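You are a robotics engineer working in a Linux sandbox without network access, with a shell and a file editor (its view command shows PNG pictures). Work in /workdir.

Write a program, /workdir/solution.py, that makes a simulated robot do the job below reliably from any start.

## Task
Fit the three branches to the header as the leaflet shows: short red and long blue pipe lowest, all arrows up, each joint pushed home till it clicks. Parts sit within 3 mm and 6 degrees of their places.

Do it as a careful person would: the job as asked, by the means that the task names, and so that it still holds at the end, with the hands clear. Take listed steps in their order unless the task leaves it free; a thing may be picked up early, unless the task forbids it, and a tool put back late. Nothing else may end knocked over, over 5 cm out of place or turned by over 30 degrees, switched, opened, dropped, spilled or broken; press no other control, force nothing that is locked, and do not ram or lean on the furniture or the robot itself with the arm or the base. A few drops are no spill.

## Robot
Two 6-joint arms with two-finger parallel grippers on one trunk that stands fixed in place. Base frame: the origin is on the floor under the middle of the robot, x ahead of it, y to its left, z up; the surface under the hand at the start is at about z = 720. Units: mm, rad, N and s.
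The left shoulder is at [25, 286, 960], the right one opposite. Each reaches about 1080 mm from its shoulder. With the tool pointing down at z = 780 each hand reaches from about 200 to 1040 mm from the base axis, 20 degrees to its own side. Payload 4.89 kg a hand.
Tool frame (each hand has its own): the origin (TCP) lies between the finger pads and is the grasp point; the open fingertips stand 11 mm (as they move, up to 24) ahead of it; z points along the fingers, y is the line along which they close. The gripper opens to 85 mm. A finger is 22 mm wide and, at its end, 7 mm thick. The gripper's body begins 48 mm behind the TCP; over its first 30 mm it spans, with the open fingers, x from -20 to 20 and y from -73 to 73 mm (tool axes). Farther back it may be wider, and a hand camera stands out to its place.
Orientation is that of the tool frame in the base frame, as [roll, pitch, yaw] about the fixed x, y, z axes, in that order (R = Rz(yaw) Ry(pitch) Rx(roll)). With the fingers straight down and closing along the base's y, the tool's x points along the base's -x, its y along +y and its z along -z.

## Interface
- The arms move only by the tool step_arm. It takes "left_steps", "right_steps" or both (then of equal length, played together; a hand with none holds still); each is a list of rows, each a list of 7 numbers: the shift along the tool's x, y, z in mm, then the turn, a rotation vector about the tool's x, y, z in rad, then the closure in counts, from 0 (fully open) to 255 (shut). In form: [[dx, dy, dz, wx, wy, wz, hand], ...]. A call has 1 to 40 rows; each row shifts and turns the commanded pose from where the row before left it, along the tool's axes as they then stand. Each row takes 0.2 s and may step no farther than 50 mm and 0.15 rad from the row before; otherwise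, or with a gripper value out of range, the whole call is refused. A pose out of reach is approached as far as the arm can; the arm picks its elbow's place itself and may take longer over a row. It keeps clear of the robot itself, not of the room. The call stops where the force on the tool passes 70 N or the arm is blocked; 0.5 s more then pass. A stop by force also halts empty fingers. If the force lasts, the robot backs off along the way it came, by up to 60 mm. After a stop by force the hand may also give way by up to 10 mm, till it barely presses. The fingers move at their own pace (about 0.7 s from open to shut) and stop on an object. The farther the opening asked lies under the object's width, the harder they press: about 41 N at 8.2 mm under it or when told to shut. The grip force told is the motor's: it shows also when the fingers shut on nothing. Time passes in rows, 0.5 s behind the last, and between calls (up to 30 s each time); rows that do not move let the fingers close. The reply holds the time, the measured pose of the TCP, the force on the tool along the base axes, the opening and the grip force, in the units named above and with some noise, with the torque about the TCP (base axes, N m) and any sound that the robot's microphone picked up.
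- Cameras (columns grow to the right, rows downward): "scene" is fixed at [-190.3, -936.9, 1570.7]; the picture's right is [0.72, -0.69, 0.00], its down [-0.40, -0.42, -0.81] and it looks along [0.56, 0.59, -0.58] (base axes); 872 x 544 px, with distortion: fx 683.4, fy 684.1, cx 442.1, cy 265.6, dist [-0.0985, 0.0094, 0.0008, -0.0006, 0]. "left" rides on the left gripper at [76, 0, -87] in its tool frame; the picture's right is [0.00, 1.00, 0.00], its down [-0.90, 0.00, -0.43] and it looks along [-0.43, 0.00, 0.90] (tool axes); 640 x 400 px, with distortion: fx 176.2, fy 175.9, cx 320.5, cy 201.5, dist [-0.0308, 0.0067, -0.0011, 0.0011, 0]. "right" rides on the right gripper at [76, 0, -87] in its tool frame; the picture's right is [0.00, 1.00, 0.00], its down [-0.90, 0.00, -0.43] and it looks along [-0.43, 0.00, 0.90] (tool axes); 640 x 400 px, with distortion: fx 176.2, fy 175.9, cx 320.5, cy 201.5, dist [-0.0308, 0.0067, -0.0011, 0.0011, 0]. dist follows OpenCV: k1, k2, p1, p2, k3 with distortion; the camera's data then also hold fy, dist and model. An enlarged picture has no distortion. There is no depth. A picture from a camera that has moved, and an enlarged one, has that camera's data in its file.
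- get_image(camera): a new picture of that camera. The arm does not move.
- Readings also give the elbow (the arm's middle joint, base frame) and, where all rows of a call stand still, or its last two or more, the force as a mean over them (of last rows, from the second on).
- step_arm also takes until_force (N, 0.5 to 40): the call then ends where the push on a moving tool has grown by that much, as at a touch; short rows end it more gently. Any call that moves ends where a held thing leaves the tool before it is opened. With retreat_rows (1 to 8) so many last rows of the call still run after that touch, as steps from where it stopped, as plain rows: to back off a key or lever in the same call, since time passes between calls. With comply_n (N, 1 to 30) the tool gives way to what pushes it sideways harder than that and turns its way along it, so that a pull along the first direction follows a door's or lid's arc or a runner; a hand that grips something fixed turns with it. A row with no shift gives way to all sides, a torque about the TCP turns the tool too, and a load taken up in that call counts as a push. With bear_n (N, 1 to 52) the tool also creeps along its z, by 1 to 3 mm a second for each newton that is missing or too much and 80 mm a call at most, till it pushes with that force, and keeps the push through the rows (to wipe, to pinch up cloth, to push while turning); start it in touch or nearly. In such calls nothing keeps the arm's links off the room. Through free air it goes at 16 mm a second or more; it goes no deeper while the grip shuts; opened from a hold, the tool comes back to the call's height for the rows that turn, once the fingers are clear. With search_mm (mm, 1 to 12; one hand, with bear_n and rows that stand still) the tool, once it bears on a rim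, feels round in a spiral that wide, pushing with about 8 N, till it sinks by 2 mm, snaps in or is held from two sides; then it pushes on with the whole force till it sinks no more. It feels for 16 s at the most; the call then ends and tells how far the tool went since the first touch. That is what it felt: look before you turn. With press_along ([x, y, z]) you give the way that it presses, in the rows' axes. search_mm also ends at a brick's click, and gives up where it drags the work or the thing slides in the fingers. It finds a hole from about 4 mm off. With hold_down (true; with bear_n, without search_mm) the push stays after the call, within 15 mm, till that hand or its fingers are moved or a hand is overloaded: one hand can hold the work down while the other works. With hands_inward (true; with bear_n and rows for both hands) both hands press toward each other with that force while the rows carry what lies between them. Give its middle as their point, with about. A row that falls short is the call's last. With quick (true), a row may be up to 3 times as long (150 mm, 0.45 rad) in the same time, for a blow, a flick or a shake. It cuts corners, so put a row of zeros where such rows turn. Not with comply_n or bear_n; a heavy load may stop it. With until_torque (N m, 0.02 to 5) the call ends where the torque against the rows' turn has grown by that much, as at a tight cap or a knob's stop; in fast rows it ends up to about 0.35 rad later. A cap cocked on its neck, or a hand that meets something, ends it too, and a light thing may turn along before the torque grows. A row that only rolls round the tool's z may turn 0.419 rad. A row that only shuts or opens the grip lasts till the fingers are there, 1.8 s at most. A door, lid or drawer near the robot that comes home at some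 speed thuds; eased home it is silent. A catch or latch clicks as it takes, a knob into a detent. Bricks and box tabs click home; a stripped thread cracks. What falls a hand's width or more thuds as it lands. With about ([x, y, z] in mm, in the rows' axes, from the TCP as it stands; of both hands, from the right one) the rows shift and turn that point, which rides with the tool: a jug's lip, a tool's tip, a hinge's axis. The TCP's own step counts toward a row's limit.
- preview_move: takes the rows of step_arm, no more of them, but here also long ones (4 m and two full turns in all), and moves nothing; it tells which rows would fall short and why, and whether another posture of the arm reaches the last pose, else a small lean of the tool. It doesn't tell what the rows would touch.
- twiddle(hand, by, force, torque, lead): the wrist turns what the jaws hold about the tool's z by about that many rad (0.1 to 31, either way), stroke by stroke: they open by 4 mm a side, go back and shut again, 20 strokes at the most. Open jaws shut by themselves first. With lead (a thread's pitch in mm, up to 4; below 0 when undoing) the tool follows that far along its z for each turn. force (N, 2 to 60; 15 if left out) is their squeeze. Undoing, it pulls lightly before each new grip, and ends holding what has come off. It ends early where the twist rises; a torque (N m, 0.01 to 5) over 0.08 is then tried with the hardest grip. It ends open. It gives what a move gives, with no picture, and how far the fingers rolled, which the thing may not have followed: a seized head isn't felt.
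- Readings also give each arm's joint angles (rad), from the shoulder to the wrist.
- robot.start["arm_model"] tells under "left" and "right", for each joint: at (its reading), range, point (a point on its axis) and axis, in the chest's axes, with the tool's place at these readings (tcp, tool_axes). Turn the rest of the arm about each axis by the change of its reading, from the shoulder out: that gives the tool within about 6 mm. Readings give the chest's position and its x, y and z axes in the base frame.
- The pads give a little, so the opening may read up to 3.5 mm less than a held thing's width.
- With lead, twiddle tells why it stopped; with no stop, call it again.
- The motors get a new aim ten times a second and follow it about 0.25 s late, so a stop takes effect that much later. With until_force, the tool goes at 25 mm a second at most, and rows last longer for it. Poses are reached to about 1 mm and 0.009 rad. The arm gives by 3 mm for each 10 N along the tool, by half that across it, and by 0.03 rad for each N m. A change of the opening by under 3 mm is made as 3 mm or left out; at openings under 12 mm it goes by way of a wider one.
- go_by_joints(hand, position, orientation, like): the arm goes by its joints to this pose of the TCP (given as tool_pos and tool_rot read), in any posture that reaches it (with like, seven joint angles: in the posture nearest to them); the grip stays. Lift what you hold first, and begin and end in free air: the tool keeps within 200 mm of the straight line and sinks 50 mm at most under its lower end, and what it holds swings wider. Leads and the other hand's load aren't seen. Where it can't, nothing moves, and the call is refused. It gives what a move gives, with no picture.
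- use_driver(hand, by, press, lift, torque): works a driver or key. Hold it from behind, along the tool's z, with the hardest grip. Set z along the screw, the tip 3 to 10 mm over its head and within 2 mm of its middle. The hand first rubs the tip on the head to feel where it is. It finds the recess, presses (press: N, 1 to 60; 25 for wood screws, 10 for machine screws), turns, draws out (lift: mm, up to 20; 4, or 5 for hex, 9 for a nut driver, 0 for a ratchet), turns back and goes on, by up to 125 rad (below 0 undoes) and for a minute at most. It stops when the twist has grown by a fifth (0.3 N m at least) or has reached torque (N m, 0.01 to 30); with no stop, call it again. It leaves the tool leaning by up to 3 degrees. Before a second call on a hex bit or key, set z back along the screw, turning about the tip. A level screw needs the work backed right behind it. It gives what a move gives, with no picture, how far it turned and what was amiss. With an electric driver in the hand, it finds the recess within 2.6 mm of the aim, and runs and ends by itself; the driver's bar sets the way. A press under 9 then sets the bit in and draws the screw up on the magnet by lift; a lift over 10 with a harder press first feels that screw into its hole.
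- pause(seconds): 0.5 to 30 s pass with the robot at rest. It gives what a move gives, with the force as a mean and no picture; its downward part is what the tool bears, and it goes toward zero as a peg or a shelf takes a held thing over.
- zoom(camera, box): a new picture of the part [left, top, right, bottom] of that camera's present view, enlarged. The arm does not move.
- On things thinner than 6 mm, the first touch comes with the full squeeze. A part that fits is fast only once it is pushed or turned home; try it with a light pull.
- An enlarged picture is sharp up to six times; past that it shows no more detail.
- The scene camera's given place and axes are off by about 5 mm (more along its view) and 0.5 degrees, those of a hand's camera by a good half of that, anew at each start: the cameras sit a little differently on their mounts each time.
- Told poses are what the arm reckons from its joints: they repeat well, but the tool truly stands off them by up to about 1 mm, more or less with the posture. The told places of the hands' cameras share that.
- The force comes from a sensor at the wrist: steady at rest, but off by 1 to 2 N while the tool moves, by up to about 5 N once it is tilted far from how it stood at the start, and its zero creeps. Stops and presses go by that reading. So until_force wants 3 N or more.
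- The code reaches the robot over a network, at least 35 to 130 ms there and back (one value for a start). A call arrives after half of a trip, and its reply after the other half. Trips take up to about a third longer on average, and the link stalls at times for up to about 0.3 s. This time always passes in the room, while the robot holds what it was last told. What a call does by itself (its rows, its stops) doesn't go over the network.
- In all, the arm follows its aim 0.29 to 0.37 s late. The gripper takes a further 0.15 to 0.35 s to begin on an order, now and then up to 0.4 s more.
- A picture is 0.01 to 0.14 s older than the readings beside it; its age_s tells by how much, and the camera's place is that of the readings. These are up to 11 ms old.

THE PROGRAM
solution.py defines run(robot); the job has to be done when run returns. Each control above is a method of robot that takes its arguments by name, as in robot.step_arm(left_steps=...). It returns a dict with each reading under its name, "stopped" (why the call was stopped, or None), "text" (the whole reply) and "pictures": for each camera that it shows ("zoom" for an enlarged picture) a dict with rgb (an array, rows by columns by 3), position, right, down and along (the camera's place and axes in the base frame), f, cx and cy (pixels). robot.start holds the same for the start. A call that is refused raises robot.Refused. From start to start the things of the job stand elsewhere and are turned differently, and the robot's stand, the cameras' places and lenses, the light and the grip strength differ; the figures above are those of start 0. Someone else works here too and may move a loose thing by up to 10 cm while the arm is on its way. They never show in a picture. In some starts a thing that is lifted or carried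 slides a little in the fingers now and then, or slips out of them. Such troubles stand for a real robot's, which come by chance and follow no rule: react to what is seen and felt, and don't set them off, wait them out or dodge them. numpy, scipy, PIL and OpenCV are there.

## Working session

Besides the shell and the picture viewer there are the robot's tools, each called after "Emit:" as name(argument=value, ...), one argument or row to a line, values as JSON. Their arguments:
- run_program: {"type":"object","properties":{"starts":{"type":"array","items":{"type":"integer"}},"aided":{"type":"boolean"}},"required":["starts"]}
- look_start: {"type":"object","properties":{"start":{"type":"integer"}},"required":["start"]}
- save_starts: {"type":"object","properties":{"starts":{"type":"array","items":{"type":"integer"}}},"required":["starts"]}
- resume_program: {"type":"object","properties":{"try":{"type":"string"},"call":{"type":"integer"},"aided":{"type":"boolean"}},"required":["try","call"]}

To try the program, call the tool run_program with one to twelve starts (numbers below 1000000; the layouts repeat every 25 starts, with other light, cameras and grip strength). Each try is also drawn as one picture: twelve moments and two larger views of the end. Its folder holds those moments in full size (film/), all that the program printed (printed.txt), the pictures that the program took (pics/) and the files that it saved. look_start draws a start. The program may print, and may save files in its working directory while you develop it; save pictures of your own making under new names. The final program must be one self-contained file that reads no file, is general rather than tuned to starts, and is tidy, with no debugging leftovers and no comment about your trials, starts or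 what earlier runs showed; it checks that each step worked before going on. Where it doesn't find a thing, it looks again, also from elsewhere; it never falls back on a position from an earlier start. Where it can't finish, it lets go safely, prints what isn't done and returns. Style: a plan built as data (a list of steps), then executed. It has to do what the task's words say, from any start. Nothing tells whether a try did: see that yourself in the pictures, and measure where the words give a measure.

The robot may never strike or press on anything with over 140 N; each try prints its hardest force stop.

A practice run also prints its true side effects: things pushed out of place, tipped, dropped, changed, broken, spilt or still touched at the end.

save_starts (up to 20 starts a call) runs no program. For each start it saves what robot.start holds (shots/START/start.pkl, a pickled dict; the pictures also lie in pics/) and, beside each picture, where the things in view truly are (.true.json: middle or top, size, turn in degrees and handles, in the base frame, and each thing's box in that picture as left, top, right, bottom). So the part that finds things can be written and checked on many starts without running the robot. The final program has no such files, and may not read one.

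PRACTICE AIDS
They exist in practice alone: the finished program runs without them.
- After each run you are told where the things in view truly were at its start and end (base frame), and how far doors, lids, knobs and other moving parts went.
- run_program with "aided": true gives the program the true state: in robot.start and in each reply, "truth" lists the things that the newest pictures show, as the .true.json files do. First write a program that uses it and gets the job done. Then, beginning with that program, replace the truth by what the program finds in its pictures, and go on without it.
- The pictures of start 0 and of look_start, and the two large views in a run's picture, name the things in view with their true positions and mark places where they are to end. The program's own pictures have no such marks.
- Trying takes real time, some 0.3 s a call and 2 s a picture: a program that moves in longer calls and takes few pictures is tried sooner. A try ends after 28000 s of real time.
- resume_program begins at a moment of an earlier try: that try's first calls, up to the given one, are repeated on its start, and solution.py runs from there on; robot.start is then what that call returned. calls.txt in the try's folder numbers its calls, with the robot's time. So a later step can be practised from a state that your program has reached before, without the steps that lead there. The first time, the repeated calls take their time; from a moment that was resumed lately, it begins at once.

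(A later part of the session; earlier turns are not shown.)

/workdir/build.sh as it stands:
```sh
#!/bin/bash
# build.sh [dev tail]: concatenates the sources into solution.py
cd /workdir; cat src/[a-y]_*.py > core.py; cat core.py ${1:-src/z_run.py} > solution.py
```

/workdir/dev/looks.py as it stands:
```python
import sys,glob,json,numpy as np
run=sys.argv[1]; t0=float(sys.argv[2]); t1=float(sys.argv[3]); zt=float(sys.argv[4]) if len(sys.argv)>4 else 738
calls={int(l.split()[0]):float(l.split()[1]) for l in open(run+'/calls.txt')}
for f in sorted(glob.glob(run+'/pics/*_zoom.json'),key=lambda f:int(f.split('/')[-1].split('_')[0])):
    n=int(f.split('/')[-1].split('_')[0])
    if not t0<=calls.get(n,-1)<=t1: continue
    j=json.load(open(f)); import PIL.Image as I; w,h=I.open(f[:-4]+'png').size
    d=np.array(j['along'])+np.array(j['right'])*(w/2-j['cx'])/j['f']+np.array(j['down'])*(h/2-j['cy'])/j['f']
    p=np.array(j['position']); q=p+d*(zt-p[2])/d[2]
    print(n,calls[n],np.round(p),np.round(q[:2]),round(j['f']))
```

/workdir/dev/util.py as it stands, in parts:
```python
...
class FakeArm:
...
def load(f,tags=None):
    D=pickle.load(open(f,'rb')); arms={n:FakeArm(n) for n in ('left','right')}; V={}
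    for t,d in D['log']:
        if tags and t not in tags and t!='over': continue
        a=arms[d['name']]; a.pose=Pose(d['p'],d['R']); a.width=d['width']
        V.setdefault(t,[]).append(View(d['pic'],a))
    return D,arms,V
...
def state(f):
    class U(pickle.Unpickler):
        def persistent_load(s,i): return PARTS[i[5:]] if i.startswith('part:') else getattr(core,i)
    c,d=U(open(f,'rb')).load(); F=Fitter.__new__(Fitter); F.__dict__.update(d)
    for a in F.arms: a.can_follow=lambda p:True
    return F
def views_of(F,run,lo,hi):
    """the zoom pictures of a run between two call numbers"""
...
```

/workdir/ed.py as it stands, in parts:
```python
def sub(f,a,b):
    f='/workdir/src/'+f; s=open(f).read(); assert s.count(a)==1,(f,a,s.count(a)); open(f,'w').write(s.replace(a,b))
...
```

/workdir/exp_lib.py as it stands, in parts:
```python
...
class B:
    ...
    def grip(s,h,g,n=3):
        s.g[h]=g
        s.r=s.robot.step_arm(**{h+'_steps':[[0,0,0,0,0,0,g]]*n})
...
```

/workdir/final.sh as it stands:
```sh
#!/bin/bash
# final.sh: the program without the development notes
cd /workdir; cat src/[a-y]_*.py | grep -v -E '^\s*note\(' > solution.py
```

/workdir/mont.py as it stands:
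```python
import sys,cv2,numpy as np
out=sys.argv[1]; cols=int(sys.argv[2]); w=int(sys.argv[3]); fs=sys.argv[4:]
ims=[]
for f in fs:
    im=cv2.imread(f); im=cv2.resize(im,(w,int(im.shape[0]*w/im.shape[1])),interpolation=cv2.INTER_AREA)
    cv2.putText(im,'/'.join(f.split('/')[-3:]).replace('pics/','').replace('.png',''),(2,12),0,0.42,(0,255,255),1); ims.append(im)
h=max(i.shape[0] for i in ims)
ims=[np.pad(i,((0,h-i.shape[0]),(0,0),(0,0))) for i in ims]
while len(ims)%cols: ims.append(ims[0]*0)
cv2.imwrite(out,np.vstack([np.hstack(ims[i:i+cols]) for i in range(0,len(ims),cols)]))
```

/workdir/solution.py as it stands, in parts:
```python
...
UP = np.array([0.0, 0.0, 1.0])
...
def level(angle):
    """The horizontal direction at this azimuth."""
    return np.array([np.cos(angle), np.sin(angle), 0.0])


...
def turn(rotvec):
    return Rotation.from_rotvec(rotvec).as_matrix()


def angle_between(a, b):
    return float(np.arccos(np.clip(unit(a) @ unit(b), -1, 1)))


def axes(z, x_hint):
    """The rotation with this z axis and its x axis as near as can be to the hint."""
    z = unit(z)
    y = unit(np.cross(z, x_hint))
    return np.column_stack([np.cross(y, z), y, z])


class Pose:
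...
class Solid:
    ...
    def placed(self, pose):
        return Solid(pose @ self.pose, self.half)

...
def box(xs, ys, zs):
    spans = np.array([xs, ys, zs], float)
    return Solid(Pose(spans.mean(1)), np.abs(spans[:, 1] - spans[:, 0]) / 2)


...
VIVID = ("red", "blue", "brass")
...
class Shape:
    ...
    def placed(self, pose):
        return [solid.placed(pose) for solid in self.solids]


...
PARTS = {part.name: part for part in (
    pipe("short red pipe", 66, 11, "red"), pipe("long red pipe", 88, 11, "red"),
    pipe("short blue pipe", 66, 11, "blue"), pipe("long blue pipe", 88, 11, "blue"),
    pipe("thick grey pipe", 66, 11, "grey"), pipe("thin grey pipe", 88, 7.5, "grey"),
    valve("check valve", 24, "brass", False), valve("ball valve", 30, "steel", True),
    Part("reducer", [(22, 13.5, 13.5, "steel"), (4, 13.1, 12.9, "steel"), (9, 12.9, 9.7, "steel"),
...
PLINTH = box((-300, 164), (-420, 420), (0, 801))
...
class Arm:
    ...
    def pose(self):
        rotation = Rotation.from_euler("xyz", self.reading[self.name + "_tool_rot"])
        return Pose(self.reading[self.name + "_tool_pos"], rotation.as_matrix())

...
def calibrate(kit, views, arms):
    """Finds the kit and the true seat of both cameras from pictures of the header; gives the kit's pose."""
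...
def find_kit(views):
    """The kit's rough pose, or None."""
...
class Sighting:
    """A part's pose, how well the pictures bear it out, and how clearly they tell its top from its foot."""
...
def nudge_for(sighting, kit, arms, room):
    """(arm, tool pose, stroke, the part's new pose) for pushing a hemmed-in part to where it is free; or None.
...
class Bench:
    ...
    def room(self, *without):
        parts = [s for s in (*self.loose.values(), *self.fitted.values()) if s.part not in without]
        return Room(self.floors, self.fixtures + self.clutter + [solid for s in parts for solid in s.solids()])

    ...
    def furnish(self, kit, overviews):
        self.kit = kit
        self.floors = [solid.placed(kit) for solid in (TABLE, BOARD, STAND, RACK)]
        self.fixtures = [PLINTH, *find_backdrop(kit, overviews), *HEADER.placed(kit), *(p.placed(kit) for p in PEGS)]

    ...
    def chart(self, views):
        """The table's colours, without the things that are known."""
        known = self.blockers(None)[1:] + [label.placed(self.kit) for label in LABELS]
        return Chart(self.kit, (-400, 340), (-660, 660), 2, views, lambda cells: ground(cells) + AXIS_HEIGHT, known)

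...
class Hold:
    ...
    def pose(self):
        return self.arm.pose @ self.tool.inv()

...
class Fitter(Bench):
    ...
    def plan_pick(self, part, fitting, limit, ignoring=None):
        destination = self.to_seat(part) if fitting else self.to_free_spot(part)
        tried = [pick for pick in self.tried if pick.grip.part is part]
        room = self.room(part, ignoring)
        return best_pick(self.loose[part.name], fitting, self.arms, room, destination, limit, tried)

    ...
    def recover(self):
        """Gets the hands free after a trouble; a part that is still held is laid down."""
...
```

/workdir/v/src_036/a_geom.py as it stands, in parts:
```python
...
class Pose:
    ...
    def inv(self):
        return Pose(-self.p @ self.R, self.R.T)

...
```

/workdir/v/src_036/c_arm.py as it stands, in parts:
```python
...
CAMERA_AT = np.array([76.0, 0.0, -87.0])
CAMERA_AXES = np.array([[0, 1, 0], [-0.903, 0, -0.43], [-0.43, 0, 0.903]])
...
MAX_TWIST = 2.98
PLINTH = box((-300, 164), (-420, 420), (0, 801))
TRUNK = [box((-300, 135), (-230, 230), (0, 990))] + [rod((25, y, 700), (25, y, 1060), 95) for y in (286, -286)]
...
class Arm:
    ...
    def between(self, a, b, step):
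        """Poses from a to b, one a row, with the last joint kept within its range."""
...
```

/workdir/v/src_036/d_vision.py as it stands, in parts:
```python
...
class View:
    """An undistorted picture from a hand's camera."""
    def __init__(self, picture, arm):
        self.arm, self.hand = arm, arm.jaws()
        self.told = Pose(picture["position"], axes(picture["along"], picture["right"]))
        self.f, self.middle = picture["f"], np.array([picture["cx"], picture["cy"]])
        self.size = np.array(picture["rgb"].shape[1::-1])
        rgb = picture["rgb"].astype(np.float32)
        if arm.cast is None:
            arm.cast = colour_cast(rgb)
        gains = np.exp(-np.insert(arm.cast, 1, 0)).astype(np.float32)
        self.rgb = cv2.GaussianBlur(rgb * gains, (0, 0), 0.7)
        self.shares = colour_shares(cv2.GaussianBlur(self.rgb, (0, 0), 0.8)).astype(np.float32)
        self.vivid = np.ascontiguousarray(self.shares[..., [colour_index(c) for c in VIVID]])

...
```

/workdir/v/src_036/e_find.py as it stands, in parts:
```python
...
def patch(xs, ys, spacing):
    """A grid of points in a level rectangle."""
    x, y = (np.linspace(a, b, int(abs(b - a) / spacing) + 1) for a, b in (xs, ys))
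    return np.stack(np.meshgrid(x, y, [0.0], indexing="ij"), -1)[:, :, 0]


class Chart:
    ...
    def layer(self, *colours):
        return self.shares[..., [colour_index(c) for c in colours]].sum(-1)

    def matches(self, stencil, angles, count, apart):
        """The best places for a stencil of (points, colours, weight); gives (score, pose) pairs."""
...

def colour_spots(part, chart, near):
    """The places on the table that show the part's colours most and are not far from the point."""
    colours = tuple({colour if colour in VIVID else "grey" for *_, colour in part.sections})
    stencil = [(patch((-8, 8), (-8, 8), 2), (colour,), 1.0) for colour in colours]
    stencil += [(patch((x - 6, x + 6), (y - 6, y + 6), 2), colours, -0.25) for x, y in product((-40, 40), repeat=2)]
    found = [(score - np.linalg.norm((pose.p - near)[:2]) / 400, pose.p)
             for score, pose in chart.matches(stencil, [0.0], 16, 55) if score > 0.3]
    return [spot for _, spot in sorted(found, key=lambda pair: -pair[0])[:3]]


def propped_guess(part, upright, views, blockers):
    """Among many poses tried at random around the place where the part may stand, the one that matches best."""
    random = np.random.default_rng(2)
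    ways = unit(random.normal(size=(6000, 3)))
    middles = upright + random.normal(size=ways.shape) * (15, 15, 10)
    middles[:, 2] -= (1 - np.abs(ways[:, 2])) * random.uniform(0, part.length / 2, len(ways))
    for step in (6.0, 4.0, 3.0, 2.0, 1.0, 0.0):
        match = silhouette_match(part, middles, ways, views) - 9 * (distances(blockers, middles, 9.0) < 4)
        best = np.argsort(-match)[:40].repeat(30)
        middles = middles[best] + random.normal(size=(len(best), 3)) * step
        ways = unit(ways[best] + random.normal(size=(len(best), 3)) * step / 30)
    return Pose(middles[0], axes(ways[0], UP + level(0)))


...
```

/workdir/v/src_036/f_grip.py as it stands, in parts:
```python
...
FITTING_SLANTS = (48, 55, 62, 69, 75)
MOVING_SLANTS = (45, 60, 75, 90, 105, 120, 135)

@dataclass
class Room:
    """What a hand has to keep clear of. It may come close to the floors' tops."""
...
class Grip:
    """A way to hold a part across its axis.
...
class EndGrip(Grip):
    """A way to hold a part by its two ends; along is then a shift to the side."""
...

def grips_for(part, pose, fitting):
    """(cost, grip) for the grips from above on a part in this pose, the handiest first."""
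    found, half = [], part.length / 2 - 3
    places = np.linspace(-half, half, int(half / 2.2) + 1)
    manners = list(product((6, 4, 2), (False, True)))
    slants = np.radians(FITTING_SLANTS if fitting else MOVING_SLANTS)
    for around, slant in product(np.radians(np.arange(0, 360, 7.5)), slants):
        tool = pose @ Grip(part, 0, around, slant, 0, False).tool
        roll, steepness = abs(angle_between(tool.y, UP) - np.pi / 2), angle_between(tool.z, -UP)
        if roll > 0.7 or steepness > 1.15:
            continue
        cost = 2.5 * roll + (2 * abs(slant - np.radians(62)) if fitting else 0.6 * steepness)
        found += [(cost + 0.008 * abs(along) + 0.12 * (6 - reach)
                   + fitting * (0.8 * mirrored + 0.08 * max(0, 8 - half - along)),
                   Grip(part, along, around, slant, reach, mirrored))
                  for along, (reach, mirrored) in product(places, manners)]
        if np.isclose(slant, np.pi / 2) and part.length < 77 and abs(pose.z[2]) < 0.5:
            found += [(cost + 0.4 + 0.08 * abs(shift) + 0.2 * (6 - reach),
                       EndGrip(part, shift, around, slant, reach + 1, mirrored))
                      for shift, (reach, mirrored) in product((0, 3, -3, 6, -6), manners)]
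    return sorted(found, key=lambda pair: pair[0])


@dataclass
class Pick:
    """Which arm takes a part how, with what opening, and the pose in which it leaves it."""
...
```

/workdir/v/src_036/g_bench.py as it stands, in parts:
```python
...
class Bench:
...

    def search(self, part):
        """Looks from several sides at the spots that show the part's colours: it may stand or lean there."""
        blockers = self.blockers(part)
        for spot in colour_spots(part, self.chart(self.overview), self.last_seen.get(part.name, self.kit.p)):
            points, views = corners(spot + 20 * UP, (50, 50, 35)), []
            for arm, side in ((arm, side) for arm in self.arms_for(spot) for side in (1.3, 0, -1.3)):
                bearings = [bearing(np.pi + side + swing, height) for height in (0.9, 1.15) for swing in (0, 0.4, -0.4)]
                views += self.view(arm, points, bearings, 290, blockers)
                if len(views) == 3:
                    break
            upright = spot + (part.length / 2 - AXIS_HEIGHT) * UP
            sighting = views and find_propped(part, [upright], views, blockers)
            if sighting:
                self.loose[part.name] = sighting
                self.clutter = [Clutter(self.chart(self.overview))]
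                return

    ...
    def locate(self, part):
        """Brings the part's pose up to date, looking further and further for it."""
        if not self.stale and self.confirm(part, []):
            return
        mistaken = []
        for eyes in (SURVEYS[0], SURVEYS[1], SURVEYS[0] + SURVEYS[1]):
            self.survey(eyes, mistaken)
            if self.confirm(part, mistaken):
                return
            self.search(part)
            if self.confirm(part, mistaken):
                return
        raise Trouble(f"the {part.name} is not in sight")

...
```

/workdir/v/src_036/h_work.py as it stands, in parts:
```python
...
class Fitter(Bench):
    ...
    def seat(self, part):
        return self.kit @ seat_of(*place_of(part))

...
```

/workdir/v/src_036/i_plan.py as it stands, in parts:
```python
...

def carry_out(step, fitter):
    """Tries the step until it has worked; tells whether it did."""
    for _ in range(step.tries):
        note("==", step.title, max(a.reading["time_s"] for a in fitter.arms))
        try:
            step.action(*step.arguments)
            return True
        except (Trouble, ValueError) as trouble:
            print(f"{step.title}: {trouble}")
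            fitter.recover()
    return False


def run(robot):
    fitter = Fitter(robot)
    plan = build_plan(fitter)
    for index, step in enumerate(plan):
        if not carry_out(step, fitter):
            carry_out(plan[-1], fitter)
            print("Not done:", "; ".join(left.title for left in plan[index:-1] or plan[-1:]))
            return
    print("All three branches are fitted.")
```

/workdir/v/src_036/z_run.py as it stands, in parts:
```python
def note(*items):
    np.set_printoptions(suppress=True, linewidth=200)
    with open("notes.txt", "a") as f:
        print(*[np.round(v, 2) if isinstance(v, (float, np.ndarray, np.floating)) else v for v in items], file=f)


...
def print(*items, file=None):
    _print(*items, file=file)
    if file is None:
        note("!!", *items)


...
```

```bash
cd /workdir && ./build.sh && cp v/final_036.py solution.py && cat > dev/t_plinth.py <<'EOF'
from util import *
def moved(F,shift):
    T=Pose(shift); F.kit=T@F.kit
    F.floors=[s.placed(T) for s in F.floors]
    F.fixtures=[core.PLINTH]+[s.placed(T) for s in F.fixtures[1:]]
    for s in list(F.loose.values())+list(F.fitted.values()): s.pose=T@s.pose
    for c in F.clutter: c.chart.frame=T@c.chart.frame; c.spots=c.spots+shift
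    F.poor_poses={n:[] for n in PARTS}; F.tried=[]
    for a in F.arms: a.dead_ends=[]
    return F
if __name__=='__main__':
    F=moved(state('/workdir/runs/034_start210/state3.pkl'),np.array([-100.,50,0]))
    F.loose={}; print(F.kit.p,len(F.clutter))
    for name,p,z in (('white stop end',(170.3,-152,738),(0,0,1)),('white stop end',(170.3,-152,730),(0,1,0)),('white stop end',(178.3,-152,730),(1,0,0)),('white stop end',(178.3,-152,730),(-1,0,0)),
                     ('red stop end',(173.8,30,733.5),(0,1,0)),('long red pipe',(171.3,100,731),(0,1,0)),('long red pipe',(171.3,280,731),(0,1,0)),('thin grey pipe',(167.8,-200,727.5),(0,1,0)),('blue stop end',(173.8,-280,733.5),(0,1,0))):
        part=PARTS[name]; F.loose={name:Sighting(part,Pose(p,axes(z,UP+.01*level(0))),1,1)}
        t=time.time(); a=F.plan_pick(part,True,6.0); b=F.plan_pick(part,False,7.0); c=None if a or b else nudge_for(F.loose[name],F.kit,F.arms,F.room(part))
        print(name,p,z,a and (round(a.cost,2),a.arm.name),b and (round(b.cost,2),b.arm.name,type(b.grip).__name__,(F.loose[name].pose@b.grip.tool).z),c and (c[0].name,c[2]),'t%.0f'%(time.time()-t))
EOF
cd dev && python3 t_plinth.py
```

```text
[538.74  20.29 720.8 ] 1
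white stop end (170.3, -152, 738) (0, 0, 1) None None None t14
white stop end (170.3, -152, 730) (0, 1, 0) None None None t13
white stop end (178.3, -152, 730) (1, 0, 0) (np.float64(1.64), 'left') (np.float64(1.77), 'left', 'Grip', array([-0.5 ,  0.  , -0.87])) None t6
white stop end (178.3, -152, 730) (-1, 0, 0) None (np.float64(1.77), 'left', 'Grip', array([-0.5 ,  0.  , -0.87])) None t6
red stop end (173.8, 30, 733.5) (0, 1, 0) None (np.float64(3.54), 'left', 'EndGrip', array([-0.39,  0.  , -0.92])) None t3
long red pipe (171.3, 100, 731) (0, 1, 0) None None None t13
long red pipe (171.3, 280, 731) (0, 1, 0) None None None t12
thin grey pipe (167.8, -200, 727.5) (0, 1, 0) None None None t9
blue stop end (173.8, -280, 733.5) (0, 1, 0) None (np.float64(3.91), 'left', 'EndGrip', array([-0.27,  0.  , -0.96])) None t3
```

```bash
cd /workdir/runs/036_start15/pics; python3 /workdir/mont.py /tmp/m.png 2 600 1635_zoom.png 1649_zoom.png 1654_zoom.png 1657_zoom.png
```

```text
(no output)
```

View /tmp/m.png

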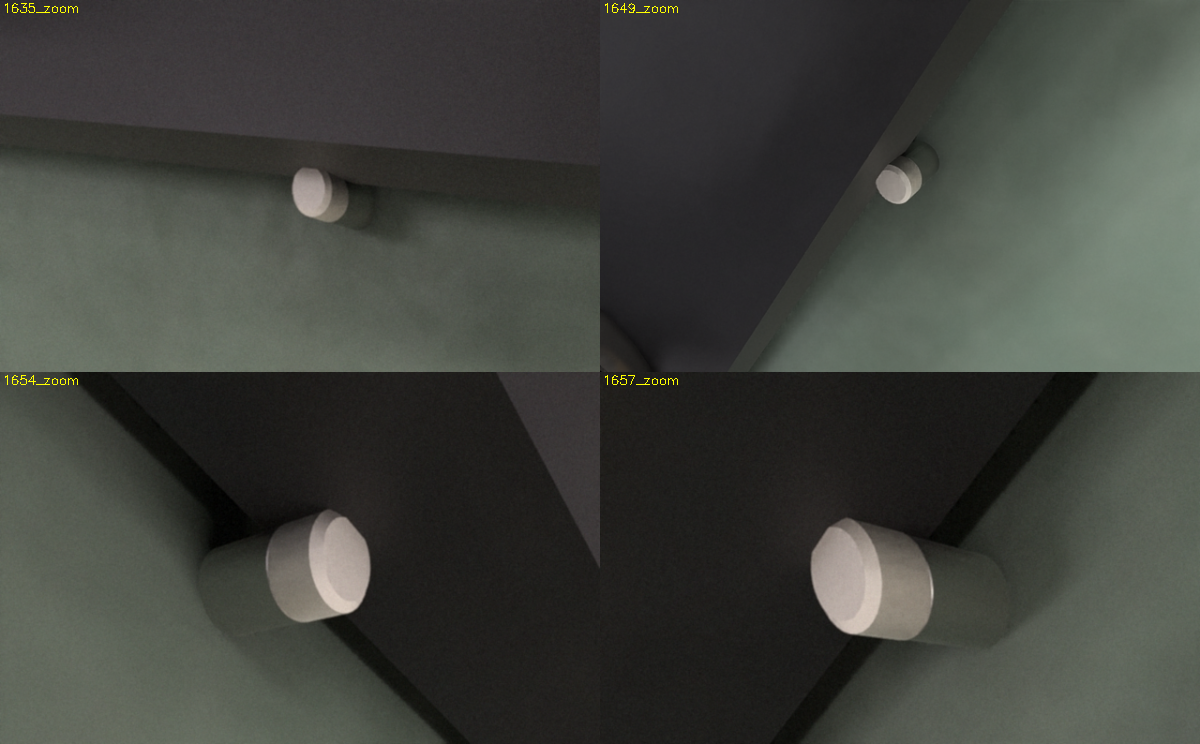

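```bash
cd /workdir && sed -n 1,75p src/d_vision.py; cat ed.py; cat > dev/t_spots.py <<'EOF'
from t_plinth import *
F=moved(state('/workdir/runs/034_start210/state3.pkl'),np.array([-100.,50,0]))
F.loose={}; part=PARTS['white stop end']
for n in PARTS:
    if n!=part.name: F.fitted[n]=Sighting(PARTS[n],F.seat(PARTS[n]),1,1)
for a in F.arms: a.mount=Pose(); a.cast=None
import json
for a,n in zip(F.arms,('left','right')):
    f=sorted(glob.glob('/workdir/runs/036_start15/pics/*_zoom.json'),key=lambda f:int(f.split('/')[-1].split('_')[0]))[:2]
    for g in f:
        pic=json.load(open(g)); pic['rgb']=cv2.imread(g[:-4]+'png')[...,::-1]
        if np.sign(pic['position'][1])==a.side:
            fa=FakeArm(n); fa.pose=Pose(pic['position'],axes(pic['along'],pic['right']))@Pose(CAMERA_AT,axes(CAMERA_AXES[2],CAMERA_AXES[0])).inv(); fa.width=85; View(pic,fa); a.cast=fa.cast
for lo,hi in ((1813,1845.2),(1958,2031)):
    V=views_of(F,'/workdir/runs/036_start15',lo,hi); ch=F.chart(V); print(len(V))
    colours=('grey',)
    stencil=[(patch((-8,8),(-8,8),2),colours,1.0)]+[(patch((x-6,x+6),(y-6,y+6),2),colours,-0.25) for x,y in product((-40,40),repeat=2)]
    for sc,p in ch.matches(stencil,[0.],24,55): print(round(sc,2),p.p)
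    cv2.imwrite('/tmp/ch.png',np.hstack([(255*ch.layer('grey')).astype(np.uint8),(255*ch.seen).astype(np.uint8)]))
pickle.dump(ch.shares,open('/tmp/sh.pkl','wb'))
EOF
cd dev && python3 t_spots.py
```

```text
# ---------------------------------------------------------------- pictures

def chroma(rgb):
    """log(red / green) and log(blue / green)."""
    logs = np.log(rgb + 6.0)
    return logs[..., ::2] - logs[..., 1:2]


def colour_cast(rgb):
    """How far the camera shifts the known colours of the mat and the board."""
    rgb = cv2.GaussianBlur(rgb, (0, 0), 2)
    pixels = chroma(rgb[rgb[..., 1] > 55])
    edges = np.linspace(-0.255, 0.255, 52)
    counts = [np.histogram2d(*(pixels - COLOURS[name][:2]).T, (edges, edges))[0] for name in ("mat", "wood")]
    both = np.prod([ndimage.gaussian_filter(count, 2.0) for count in counts], 0)
    return edges[list(np.unravel_index(both.argmax(), both.shape))] + 0.005


def colour_shares(rgb):
    """For each pixel, how well it matches each of COLOURS; the shares sum to 1."""
    table = np.array(list(COLOURS.values()), np.float32)
    apart = ((chroma(rgb)[..., None, :] - table[:, :2]) ** 2).sum(-1) / table[:, 2] ** 2
    likeness = (1 + apart / 8) ** -5 / table[:, 2]
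    return likeness / likeness.sum(-1, keepdims=True)


def sample(image, uv):
    spots = uv.reshape(-1, uv.shape[-2], 2).astype(np.float32)
    values = cv2.remap(image, spots, None, cv2.INTER_LINEAR, borderMode=cv2.BORDER_REPLICATE)
    return values.reshape(uv.shape[:-1] + image.shape[2:])


class View:
    """An undistorted picture from a hand's camera."""

    def __init__(self, picture, arm):
        self.arm, self.hand = arm, arm.jaws()
        self.told = Pose(picture["position"], axes(picture["along"], picture["right"]))
        self.f, self.middle = picture["f"], np.array([picture["cx"], picture["cy"]])
        self.size = np.array(picture["rgb"].shape[1::-1])
        rgb = picture["rgb"].astype(np.float32)
        if arm.cast is None:
            arm.cast = colour_cast(rgb)
        gains = np.exp(-np.insert(arm.cast, 1, 0)).astype(np.float32)
        self.rgb = cv2.GaussianBlur(rgb * gains, (0, 0), 0.7)
        self.shares = colour_shares(cv2.GaussianBlur(self.rgb, (0, 0), 0.8)).astype(np.float32)
        self.vivid = np.ascontiguousarray(self.shares[..., [colour_index(c) for c in VIVID]])

    @property
    def camera(self):
        return self.told @ self.arm.mount

    def project(self, points):
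        local = self.camera.local(points)
        return local[..., :2] / np.maximum(local[..., 2:], 1.0) * self.f + self.middle

    def holds(self, uv, border=2):
        return ((uv > border) & (uv < self.size - 1 - border)).all(-1)

    def free_of(self, solids):
        """A mask of the pixels in which neither the hand nor one of the solids shows."""
        mask = np.ones(self.size[::-1], np.float32)
        for solid in self.hand + solids:
            half = np.insert(solid.half, 0, solid.half[0])[-3:] + 2
            corners = solid.pose(np.array(list(product((-1, 1), repeat=3))) * half)
            corners[:, 2] = np.maximum(corners[:, 2], TABLE_Z)
            if self.camera.local(corners)[:, 2].max() > 0:
                pixels = np.clip(self.project(corners), -30000, 30000).astype(np.int32)
                cv2.fillConvexPoly(mask, cv2.convexHull(pixels), 0)
        return mask


class Traces:
def sub(f,a,b):
    f='/workdir/src/'+f; s=open(f).read(); assert s.count(a)==1,(f,a,s.count(a)); open(f,'w').write(s.replace(a,b))
def between(f,a,b,new):
    f='/workdir/src/'+f; s=open(f).read(); i=s.index(a); j=s.index(b,i) if b else len(s); open(f,'w').write(s[:i]+new+s[j:])
16
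0.96 [ 870.88 -177.47  733.8 ]
0.94 [ 786.89 -191.53  733.8 ]
0.94 [520.32 592.27 733.8 ]
0.93 [ 730.89 -191.57  733.8 ]
0.9 [448.31 602.22 733.8 ]
0.82 [ 149.16 -546.    733.8 ]
0.8 [448.37 524.22 733.8 ]
0.77 [520.37 520.27 733.8 ]
0.74 [ 871.2  -607.47  733.8 ]
0.74 [ 797.21 -617.52  733.8 ]
0.73 [ 847.16 -557.49  733.8 ]
0.72 [ 147.1 -464.   733.8]
0.67 [146.42 446.   733.8 ]
0.66 [146.36 528.   733.8 ]
0.61 [ 791.17 -561.53  733.8 ]
0.57 [ 357.18 -579.85  733.8 ]
0.44 [ 601.2  -601.67  733.8 ]
0.43 [ 425.2 -611.8  733.8]
0.36 [ 649.17 -569.63  733.8 ]
0.32 [ 176.87 -157.98  733.8 ]
0.31 [ 473.18 -579.76  733.8 ]
0.3 [488.71  60.25 745.8 ]
0.27 [146.32 584.   733.8 ]
0.26 [ 710.85 -133.59  733.8 ]
26
0.96 [ 870.88 -177.47  733.8 ]
0.95 [ 812.9  -193.51  733.8 ]
0.94 [ 730.89 -191.57  733.8 ]
0.89 [ 147.16 -548.    733.8 ]
0.86 [446.31 602.22 733.8 ]
0.8 [ 847.21 -619.49  733.8 ]
0.78 [ 847.17 -559.49  733.8 ]
0.77 [446.37 524.22 733.8 ]
0.66 [148.41 466.   733.8 ]
0.63 [520.31 604.27 733.8 ]
0.61 [ 147.09 -458.    733.8 ]
0.6 [148.36 530.   733.8 ]
0.52 [ 781.22 -631.53  733.8 ]
0.44 [524.37 522.28 733.8 ]
0.44 [488.72  40.25 745.8 ]
0.4 [ 795.18 -577.52  733.8 ]
0.39 [ 355.18 -579.85  733.8 ]
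0.38 [ 425.21 -613.8   733.8 ]
0.35 [ 603.2  -603.67  733.8 ]
0.32 [ 176.87 -159.98  733.8 ]
0.31 [ 710.85 -133.59  733.8 ]
0.27 [506.81 -77.74 757.8 ]
0.27 [488.77 -15.75 745.8 ]
0.24 [508.67 112.27 757.8 ]
```

View /tmp/ch.png

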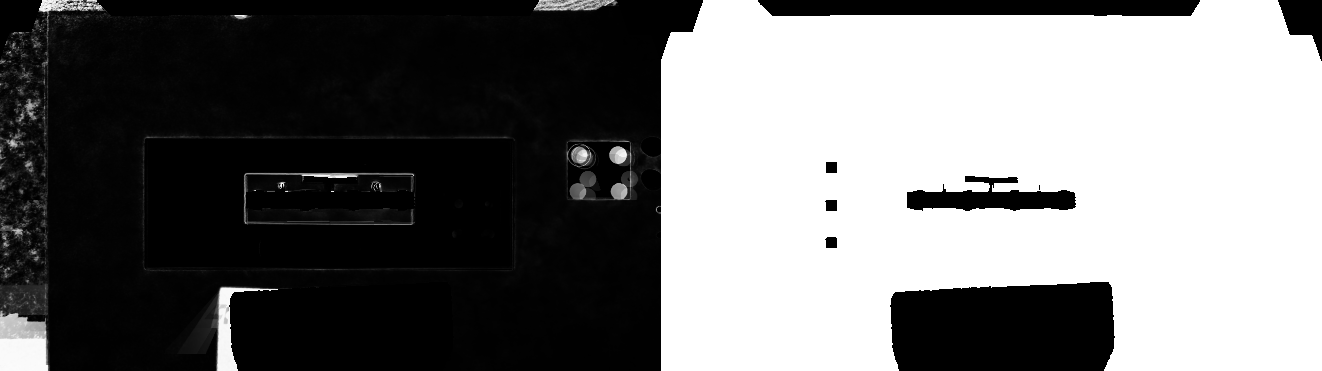

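```bash
cd /workdir && python3 - <<'EOF'
from ed import *
sub('c_arm.py','PLINTH = box((-300, 164), (-420, 420), (0, 801))','PLINTH = box((-300, 163), (-600, 600), (0, 801))')
sub('f_grip.py','manners = list(product((6, 4, 2), (False, True)))','manners = list(product((6, 4, 2) if fitting else (6, 4, 2, 0), (False, True)))')
between('e_find.py','def colour_spots','def propped_guess','''def colour_spots(part, chart, near, searched):
    """The places on the table that show the part's colours most, are not far from the point and were not searched."""
    colours = tuple({colour if colour in VIVID else "grey" for *_, colour in part.sections})
    stencil = [(patch((-8, 8), (-8, 8), 2), (colour,), 1.0) for colour in colours]
    stencil += [(patch((x - 6, x + 6), (y - 6, y + 6), 2), colours, -0.25) for x, y in product((-40, 40), repeat=2)]
    found = [(score - np.linalg.norm((pose.p - near)[:2]) / 400, pose.p)
             for score, pose in chart.matches(stencil, [0.0], 40, 55)
             if score > 0.25 and all(np.linalg.norm(pose.p - spot) > 25 for spot in searched)]
    return [spot for _, spot in sorted(found, key=lambda pair: -pair[0])[:3]]


''')
sub('g_bench.py','''    def search(self, part):
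        """Looks from several sides at the spots that show the part's colours: it may stand or lean there."""
        blockers = self.blockers(part)
        for spot in colour_spots(part, self.chart(self.overview), self.last_seen.get(part.name, self.kit.p)):
''','''    def search(self, part, searched):
        """Looks from several sides at new spots that show the part's colours: it may stand or lean there."""
        blockers = self.blockers(part)
        for spot in colour_spots(part, self.chart(self.overview), self.last_seen.get(part.name, self.kit.p), searched):
            searched.append(spot)
''')
sub('g_bench.py','''        mistaken = []
        for eyes''','''        mistaken, searched = [], []
        for eyes''')
sub('g_bench.py','self.search(part)\n','self.search(part, searched)\n')
EOF
./build.sh; cp v/final_036.py solution.py; cd dev; python3 t_plinth.py
```

```text
[538.74  20.29 720.8 ] 1
white stop end (170.3, -152, 738) (0, 0, 1) None (np.float64(2.71), 'right', 'Grip', array([-0.87,  0.  , -0.5 ])) None t4
white stop end (170.3, -152, 730) (0, 1, 0) None (np.float64(5.05), 'left', 'EndGrip', array([-0.39,  0.  , -0.92])) None t3
white stop end (178.3, -152, 730) (1, 0, 0) (np.float64(1.59), 'left') (np.float64(1.74), 'left', 'Grip', array([-0.5 ,  0.  , -0.87])) None t6
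white stop end (178.3, -152, 730) (-1, 0, 0) None (np.float64(1.76), 'left', 'Grip', array([-0.5 ,  0.  , -0.87])) None t7
red stop end (173.8, 30, 733.5) (0, 1, 0) None (np.float64(3.45), 'left', 'EndGrip', array([-0.39,  0.  , -0.92])) None t4
long red pipe (171.3, 100, 731) (0, 1, 0) None None None t13
long red pipe (171.3, 280, 731) (0, 1, 0) None None None t11
thin grey pipe (167.8, -200, 727.5) (0, 1, 0) None None None t9
blue stop end (173.8, -280, 733.5) (0, 1, 0) None (np.float64(3.68), 'left', 'EndGrip', array([-0.27,  0.  , -0.96])) None t4
```

```bash
cd /workdir && python3 - <<'EOF'
from ed import *
sub('f_grip.py','manners = list(product((6, 4, 2) if fitting else (6, 4, 2, 0), (False, True)))','manners = list(product((6, 4, 2), (False, True)))')
sub('f_grip.py','''        if np.isclose(slant, np.pi / 2) and part.length < 77''','''        if not fitting and abs(pose.z[2]) > 0.9:
            found += [(cost + 1.5, Grip(part, along, around, slant, 0, mirrored))
                      for along, mirrored in product(places, (False, True))]
        if np.isclose(slant, np.pi / 2) and part.length < 77''')
sub('i_plan.py','''    """Tries the step until it has worked; tells whether it did."""
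    for _ in range(step.tries):
''','''    """Tries the step until it has worked, or the same trouble keeps coming back; tells whether it worked."""
    troubles = []
    while len(troubles) < step.tries and troubles[-4:] != 4 * (troubles[-1:] or [None]):
''')
sub('i_plan.py','''            print(f"{step.title}: {trouble}")
''','''            print(f"{step.title}: {trouble}")
            troubles.append(str(trouble))
''')
between('i_plan.py','def carry_out','def run(robot)','''def carry_out(step, fitter):
    """Tries the step until it has worked, or the same trouble keeps coming back; tells whether it worked."""
    troubles = []
    for _ in range(step.tries):
        note("==", step.title, max(a.reading["time_s"] for a in fitter.arms))
        try:
            step.action(*step.arguments)
            return True
        except (Trouble, ValueError) as trouble:
            print(f"{step.title}: {trouble}")
            troubles.append(str(trouble))
            fitter.recover()
        if troubles[-4:] == 4 * troubles[-1:]:
            break
    return False


''')
EOF
./build.sh; cp v/final_036.py solution.py; cd dev; python3 t_plinth.py | head -3; sed -n '/^def calibrate/,$p' ../src/d_vision.py; head -60 ../runs/036_start15/calls.txt | awk '{printf "%s:%s:%s  ", $1,$2,$4} END {print ""}'; python3 looks.py ../runs/036_start15 0 110; sed -n 860,900p ../runs/036_start15/calls.txt | awk '{printf "%s:%s:%s  ", $1,$2,$4} END {print ""}'; ls ../runs/036_start15/pics | grep png | sort -n | head -24 | tr '\n' ' '
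```

```text
[538.74  20.29 720.8 ] 1
white stop end (170.3, -152, 738) (0, 0, 1) None (np.float64(3.45), 'right', 'Grip', array([-0.87,  0.  , -0.5 ])) None t5
white stop end (170.3, -152, 730) (0, 1, 0) None None None t13
def calibrate(kit, views, arms):
    """Finds the kit and the true seat of both cameras from pictures of the header; gives the kit's pose."""
    def kit_at(change):
        return kit.nudged(np.r_[change[:3], 0, 0, change[3]])

    def place(view, change):
        seat = change[4 + 6 * arms.index(view.arm):][:6]
        return view.camera @ view.camera.nudged(seat).inv() @ kit_at(change)

    for scale in (1.0, 0.2):
        spread = np.array([3, 3, 1.5, 0.01] + ([3.0] * 3 + [0.006] * 3) * len(arms)) * scale
        change, scores = align(HEADER, views, place, spread, guesses=60)
        kit = kit_at(change)
        for k, arm in enumerate(arms):
            arm.mount = arm.mount.nudged(change[4 + 6 * k:][:6])
    return kit, scores

1:0.1:preview_move  2:2.0:step_arm  3:2.1:zoom  4:2.3:preview_move  5:4.1:step_arm  6:4.1:zoom  7:5.4:preview_move  8:9.3:step_arm  9:9.4:preview_move  10:12.3:step_arm  11:12.4:zoom  12:12.6:preview_move  13:16.3:step_arm  14:16.4:zoom  15:16.6:preview_move  16:23.3:step_arm  17:23.4:zoom  18:23.6:preview_move  19:28.5:step_arm  20:28.6:zoom  21:28.8:preview_move  22:33.1:step_arm  23:33.2:zoom  24:33.3:preview_move  25:37.9:step_arm  26:38.0:preview_move  27:43.5:step_arm  28:43.6:zoom  29:43.7:preview_move  30:47.5:step_arm  31:47.5:zoom  32:47.7:preview_move  33:54.5:step_arm  34:54.5:zoom  35:54.7:preview_move  36:59.6:step_arm  37:59.7:zoom  38:59.9:preview_move  39:64.4:step_arm  40:64.5:zoom  41:65.7:preview_move  42:70.3:step_arm  43:70.3:zoom  44:70.5:preview_move  45:73.2:step_arm  46:73.3:zoom  47:73.4:preview_move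  48:76.0:step_arm  49:76.0:zoom  50:76.4:preview_move  51:78.5:step_arm  52:78.6:zoom  53:78.7:preview_move  54:81.5:step_arm  55:81.5:zoom  56:81.7:preview_move  57:86.6:step_arm  58:86.7:preview_move  59:90.8:step_arm  60:90.9:zoom  
3 2.1 [ 523. -250. 1197.] [ 739. -288.] 169
6 4.1 [ 524.  248. 1198.] [740. 275.] 169
13 16.3 [535.  17. 995.] [517.  14.] 424
16 23.3 [ 536.   15. 1076.] [519. -14.] 348
20 28.6 [ 535.   16. 1076.] [517.  47.] 346
24 33.3 [356.  23. 930.] [558.  23.] 511
27 43.5 [451. 222. 922.] [531.  32.] 497
34 54.5 [534.  16. 994.] [518.  14.] 419
37 59.7 [ 537.   16. 1075.] [517.  45.] 351
41 65.7 [ 536.   15. 1075.] [521. -15.] 346
45 73.2 [357.   7. 928.] [558.   6.] 506
48 76.0 [ 454. -192.  919.] [533.  -4.] 473
52 78.6 [ 345. -118. 1125.] [ 335. -121.] 382
56 81.7 [ 343. -379. 1126.] [ 333. -380.] 386
59 90.8 [ 582. -381. 1125.] [ 574. -383.] 384
63 93.9 [ 747. -362. 1125.] [ 738. -365.] 384
66 96.6 [ 606. -121. 1125.] [ 596. -124.] 384
72 101.9 [ 348.  162. 1126.] [338. 159.] 384
860:1634.7:preview_move  861:1636.8:step_arm  862:1636.9:zoom  863:1637.1:preview_move  864:1639.8:step_arm  865:1639.9:zoom  866:1640.0:preview_move  867:1645.0:step_arm  868:1645.1:preview_move  869:1649.3:step_arm  870:1649.3:zoom  871:1649.5:preview_move  872:1652.2:step_arm  873:1652.3:zoom  874:1652.5:preview_move  875:1655.0:step_arm  876:1655.1:zoom  877:1655.2:preview_move  878:1657.4:step_arm  879:1657.4:zoom  880:1657.6:preview_move  881:1660.3:step_arm  882:1660.4:zoom  883:1662.1:preview_move  884:1667.2:step_arm  885:1667.3:zoom  886:1667.5:preview_move  887:1669.8:step_arm  888:1669.9:zoom  889:1670.7:preview_move  890:1673.6:step_arm  891:1673.8:preview_move  892:1679.1:step_arm  893:1679.2:zoom  894:1679.3:preview_move  895:1682.7:step_arm  896:1682.8:zoom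  897:1683.0:preview_move  898:1689.3:step_arm  899:1689.4:zoom  900:1690.0:preview_move  
000_left.png 000_right.png 000_scene.png 003_zoom.png 006_zoom.png 013_zoom.png 016_zoom.png 020_zoom.png 024_zoom.png 027_zoom.png 034_zoom.png 037_zoom.png 041_zoom.png 045_zoom.png 048_zoom.png 052_zoom.png 056_zoom.png 059_zoom.png 063_zoom.png 066_zoom.png 072_zoom.png 076_zoom.png 079_zoom.png 083_zoom.png 
```

```bash
cd /workdir && python3 - <<'EOF'
from ed import *
between('f_grip.py','def grips_for','@dataclass\nclass Pick','''def grips_for(part, pose, fitting):
    """(cost, grip) for the grips from above on a part in this pose, the handiest first."""
    found, half = [], part.length / 2 - 3
    places = np.linspace(-half, half, int(half / 2.2) + 1)
    manners = list(product((6, 4, 2), (False, True)))
    shallow = [] if fitting else [(0, False), (0, True)]
    slants = np.radians(FITTING_SLANTS if fitting else MOVING_SLANTS)
    for around, slant in product(np.radians(np.arange(0, 360, 7.5)), slants):
        tool = pose @ Grip(part, 0, around, slant, 0, False).tool
        roll, steepness = abs(angle_between(tool.y, UP) - np.pi / 2), angle_between(tool.z, -UP)
        if roll > 0.7 or steepness > 1.15:
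            continue
        cost = 2.5 * roll + (2 * abs(slant - np.radians(62)) if fitting else 0.6 * steepness)
        found += [(cost + 0.008 * abs(along) + 0.12 * (6 - reach) + 0.8 * (reach == 0)
                   + fitting * (0.8 * mirrored + 0.08 * max(0, 8 - half - along)),
                   Grip(part, along, around, slant, reach, mirrored))
                  for along, (reach, mirrored) in product(places, manners + shallow if abs(pose.z[2]) > 0.9 else manners)]
        if np.isclose(slant, np.pi / 2) and part.length < 77 and abs(pose.z[2]) < 0.5:
            found += [(cost + 0.4 + 0.08 * abs(shift) + 0.2 * (6 - reach) + 0.8 * (reach == 0),
                       EndGrip(part, shift, around, slant, reach + 1, mirrored))
                      for shift, (reach, mirrored) in product((0, 3, -3, 6, -6), manners + shallow)]
    return sorted(found, key=lambda pair: pair[0])


''')
sub('f_grip.py','''product(places, manners + shallow if abs(pose.z[2]) > 0.9 else manners)]''','''product(places, manners + (shallow if standing else []))]''')
sub('f_grip.py','''    shallow = [] if fitting else [(0, False), (0, True)]
''','''    shallow, standing = [] if fitting else [(0, False), (0, True)], abs(pose.z[2]) > 0.9
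''')
EOF
./build.sh; cp v/final_036.py solution.py; cd dev; python3 t_plinth.py | head -2
cat > mk15.py <<'EOF'
from util import *
import json
run='/workdir/runs/036_start15'
F=state('/workdir/runs/034_start210/state3.pkl')
files=sorted(glob.glob(run+'/pics/*_zoom.json'),key=lambda f:int(f.split('/')[-1].split('_')[0]))
z=[l.split() for l in open(run+'/calls.txt') if l.strip().endswith('zoom')]
print(len(z),len(files),[(z[i][:2],files[i][-13:]) for i in range(len(z)) if files[i].split('/')[-1][:4] in ('898_','907_','910_')])
C=Pose(CAMERA_AT,axes(CAMERA_AXES[2],CAMERA_AXES[0]))
A={n:FakeArm(n) for n in ('left','right')}
def view(f,n):
    pic=json.load(open(f)); pic['rgb']=cv2.imread(f[:-4]+'png')[...,::-1]
    a=A[n]; a.pose=Pose(pic['position'],axes(pic['along'],pic['right']))@C.inv(); a.width=85
    return View(pic,a)
over=[view(files[0],'right'),view(files[1],'left')]
kit=find_kit(over)
V=[view(f,'left') for f in files[2:7]]+[view(f,'right') for f in files[7:12]]
kit,sc=calibrate(kit,V,[A['left'],A['right']]); print(kit.p,sc)
F.furnish(kit,over)
for a in F.arms: a.mount=A[a.name].mount; a.cast=A[a.name].cast; a.dead_ends=[]; del a.can_follow; a.closure=79
F.loose={}; F.clutter=[]; F.tried=[]; F.poor_poses={n:[] for n in PARTS}; F.near_joint=False; F.held=None
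F.fitted={n:Sighting(p,F.seat(p)@Pose(R=turn(np.pi*UP)),1,1) for n,p in PARTS.items() if n!='white stop end'}
F.last_seen={'white stop end':F.seat(PARTS['white stop end']).p}
class P(pickle.Pickler):
    def persistent_id(self,obj): return obj.__name__ if isinstance(obj,type) and obj.__module__=='core' else 'part:'+obj.name if isinstance(obj,Part) else None
P(open('/workdir/dev/state15.pkl','wb'),2).dump((type(F),F.__dict__))
EOF
python3 mk15.py
```

```text
[538.74  20.29 720.8 ] 1
white stop end (170.3, -152, 738) (0, 0, 1) None (np.float64(3.51), 'right', 'Grip', array([-0.87,  0.  , -0.5 ])) None t5
826 826 [(['838', '1602.2'], '898_zoom.json'), (['847', '1622.1'], '907_zoom.json'), (['850', '1625.7'], '910_zoom.json')]
[537.13  20.03 719.92] [0.76 0.78 0.76 0.78 0.77 0.72 0.75 0.77 0.73 0.66]
```

```bash
cd /workdir
cd dev && sed -i 's/^    cv2.imwrite(.\/tmp\/ch.png.*$/    S=[]\n    for _ in range(3):\n        r=colour_spots(part,ch,F.seat(part).p,S); S+=r; print(np.array(r)[:,:2].round().tolist())/; s/^    for sc,p in ch.matches.*$//' t_spots.py && python3 t_spots.py; cd ..; ./final.sh; python3 -c "import solution"; awk 'length>120' solution.py; diff v/final_036.py solution.py; cp solution.py v/final_037.py; rm -rf v/src_037; cp -r src v/src_037
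```

```text
16
[[731.0, -192.0], [787.0, -192.0], [871.0, -177.0]]
[[489.0, 60.0], [711.0, -134.0], [177.0, -158.0]]
[[847.0, -557.0], [448.0, 524.0], [520.0, 520.0]]
26
[[731.0, -192.0], [813.0, -194.0], [507.0, -78.0]]
[[489.0, 40.0], [871.0, -177.0], [489.0, -16.0]]
[[711.0, -134.0], [177.0, -160.0], [847.0, -559.0]]
371c371
< PLINTH = box((-300, 164), (-420, 420), (0, 801))
---
> PLINTH = box((-300, 163), (-600, 600), (0, 801))
946,947c946,947
< def colour_spots(part, chart, near):
<     """The places on the table that show the part's colours most and are not far from the point."""
---
> def colour_spots(part, chart, near, searched):
>     """The places on the table that show the part's colours most, are not far from the point and were not searched."""
952c952,953
<              for score, pose in chart.matches(stencil, [0.0], 16, 55) if score > 0.3]
---
>              for score, pose in chart.matches(stencil, [0.0], 40, 55)
>              if score > 0.25 and all(np.linalg.norm(pose.p - spot) > 25 for spot in searched)]
1204a1206
>     shallow, standing = [] if fitting else [(0, False), (0, True)], abs(pose.z[2]) > 0.9
1212c1214
<         found += [(cost + 0.008 * abs(along) + 0.12 * (6 - reach)
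---
>         found += [(cost + 0.008 * abs(along) + 0.12 * (6 - reach) + 0.8 * (reach == 0)
1215c1217
<                   for along, (reach, mirrored) in product(places, manners)]
---
>                   for along, (reach, mirrored) in product(places, manners + (shallow if standing else []))]
1217c1219
<             found += [(cost + 0.4 + 0.08 * abs(shift) + 0.2 * (6 - reach),
---
>             found += [(cost + 0.4 + 0.08 * abs(shift) + 0.2 * (6 - reach) + 0.8 * (reach == 0),
1219c1221
<                       for shift, (reach, mirrored) in product((0, 3, -3, 6, -6), manners)]
---
>                       for shift, (reach, mirrored) in product((0, 3, -3, 6, -6), manners + shallow)]
1662,1663c1664,1665
<     def search(self, part):
<         """Looks from several sides at the spots that show the part's colours: it may stand or lean there."""
---
>     def search(self, part, searched):
>         """Looks from several sides at new spots that show the part's colours: it may stand or lean there."""
1665c1667,1668
<         for spot in colour_spots(part, self.chart(self.overview), self.last_seen.get(part.name, self.kit.p)):
---
>         for spot in colour_spots(part, self.chart(self.overview), self.last_seen.get(part.name, self.kit.p), searched):
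>             searched.append(spot)
1721c1724
<         mistaken = []
---
>         mistaken, searched = [], []
1726c1729
<             self.search(part)
---
>             self.search(part, searched)
2195c2198,2199
<     """Tries the step until it has worked; tells whether it did."""
---
>     """Tries the step until it has worked, or the same trouble keeps coming back; tells whether it worked."""
>     troubles = []
2201a2206
>             troubles.append(str(trouble))
2202a2208,2209
>         if troubles[-4:] == 4 * troubles[-1:]:
>             break
```

```bash
cd /workdir && python3 - <<'EOF'
from ed import *
sub('e_find.py','if score > 0.25 and all(','if score > 0.3 and all(')
EOF
./build.sh; cd dev; python3 t_spots.py; cd ..; ./final.sh; python3 -c "import solution"; awk 'length>120' solution.py; cp solution.py v/final_037.py; rm -rf v/src_037; cp -r src v/src_037
```

```text
16
[[731.0, -192.0], [787.0, -192.0], [871.0, -177.0]]
[[177.0, -158.0], [847.0, -557.0], [448.0, 524.0]]
[[520.0, 520.0], [520.0, 592.0], [791.0, -562.0]]
26
[[731.0, -192.0], [813.0, -194.0], [489.0, 40.0]]
[[871.0, -177.0], [711.0, -134.0], [177.0, -160.0]]
[[847.0, -559.0], [446.0, 524.0], [847.0, -619.0]]
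```

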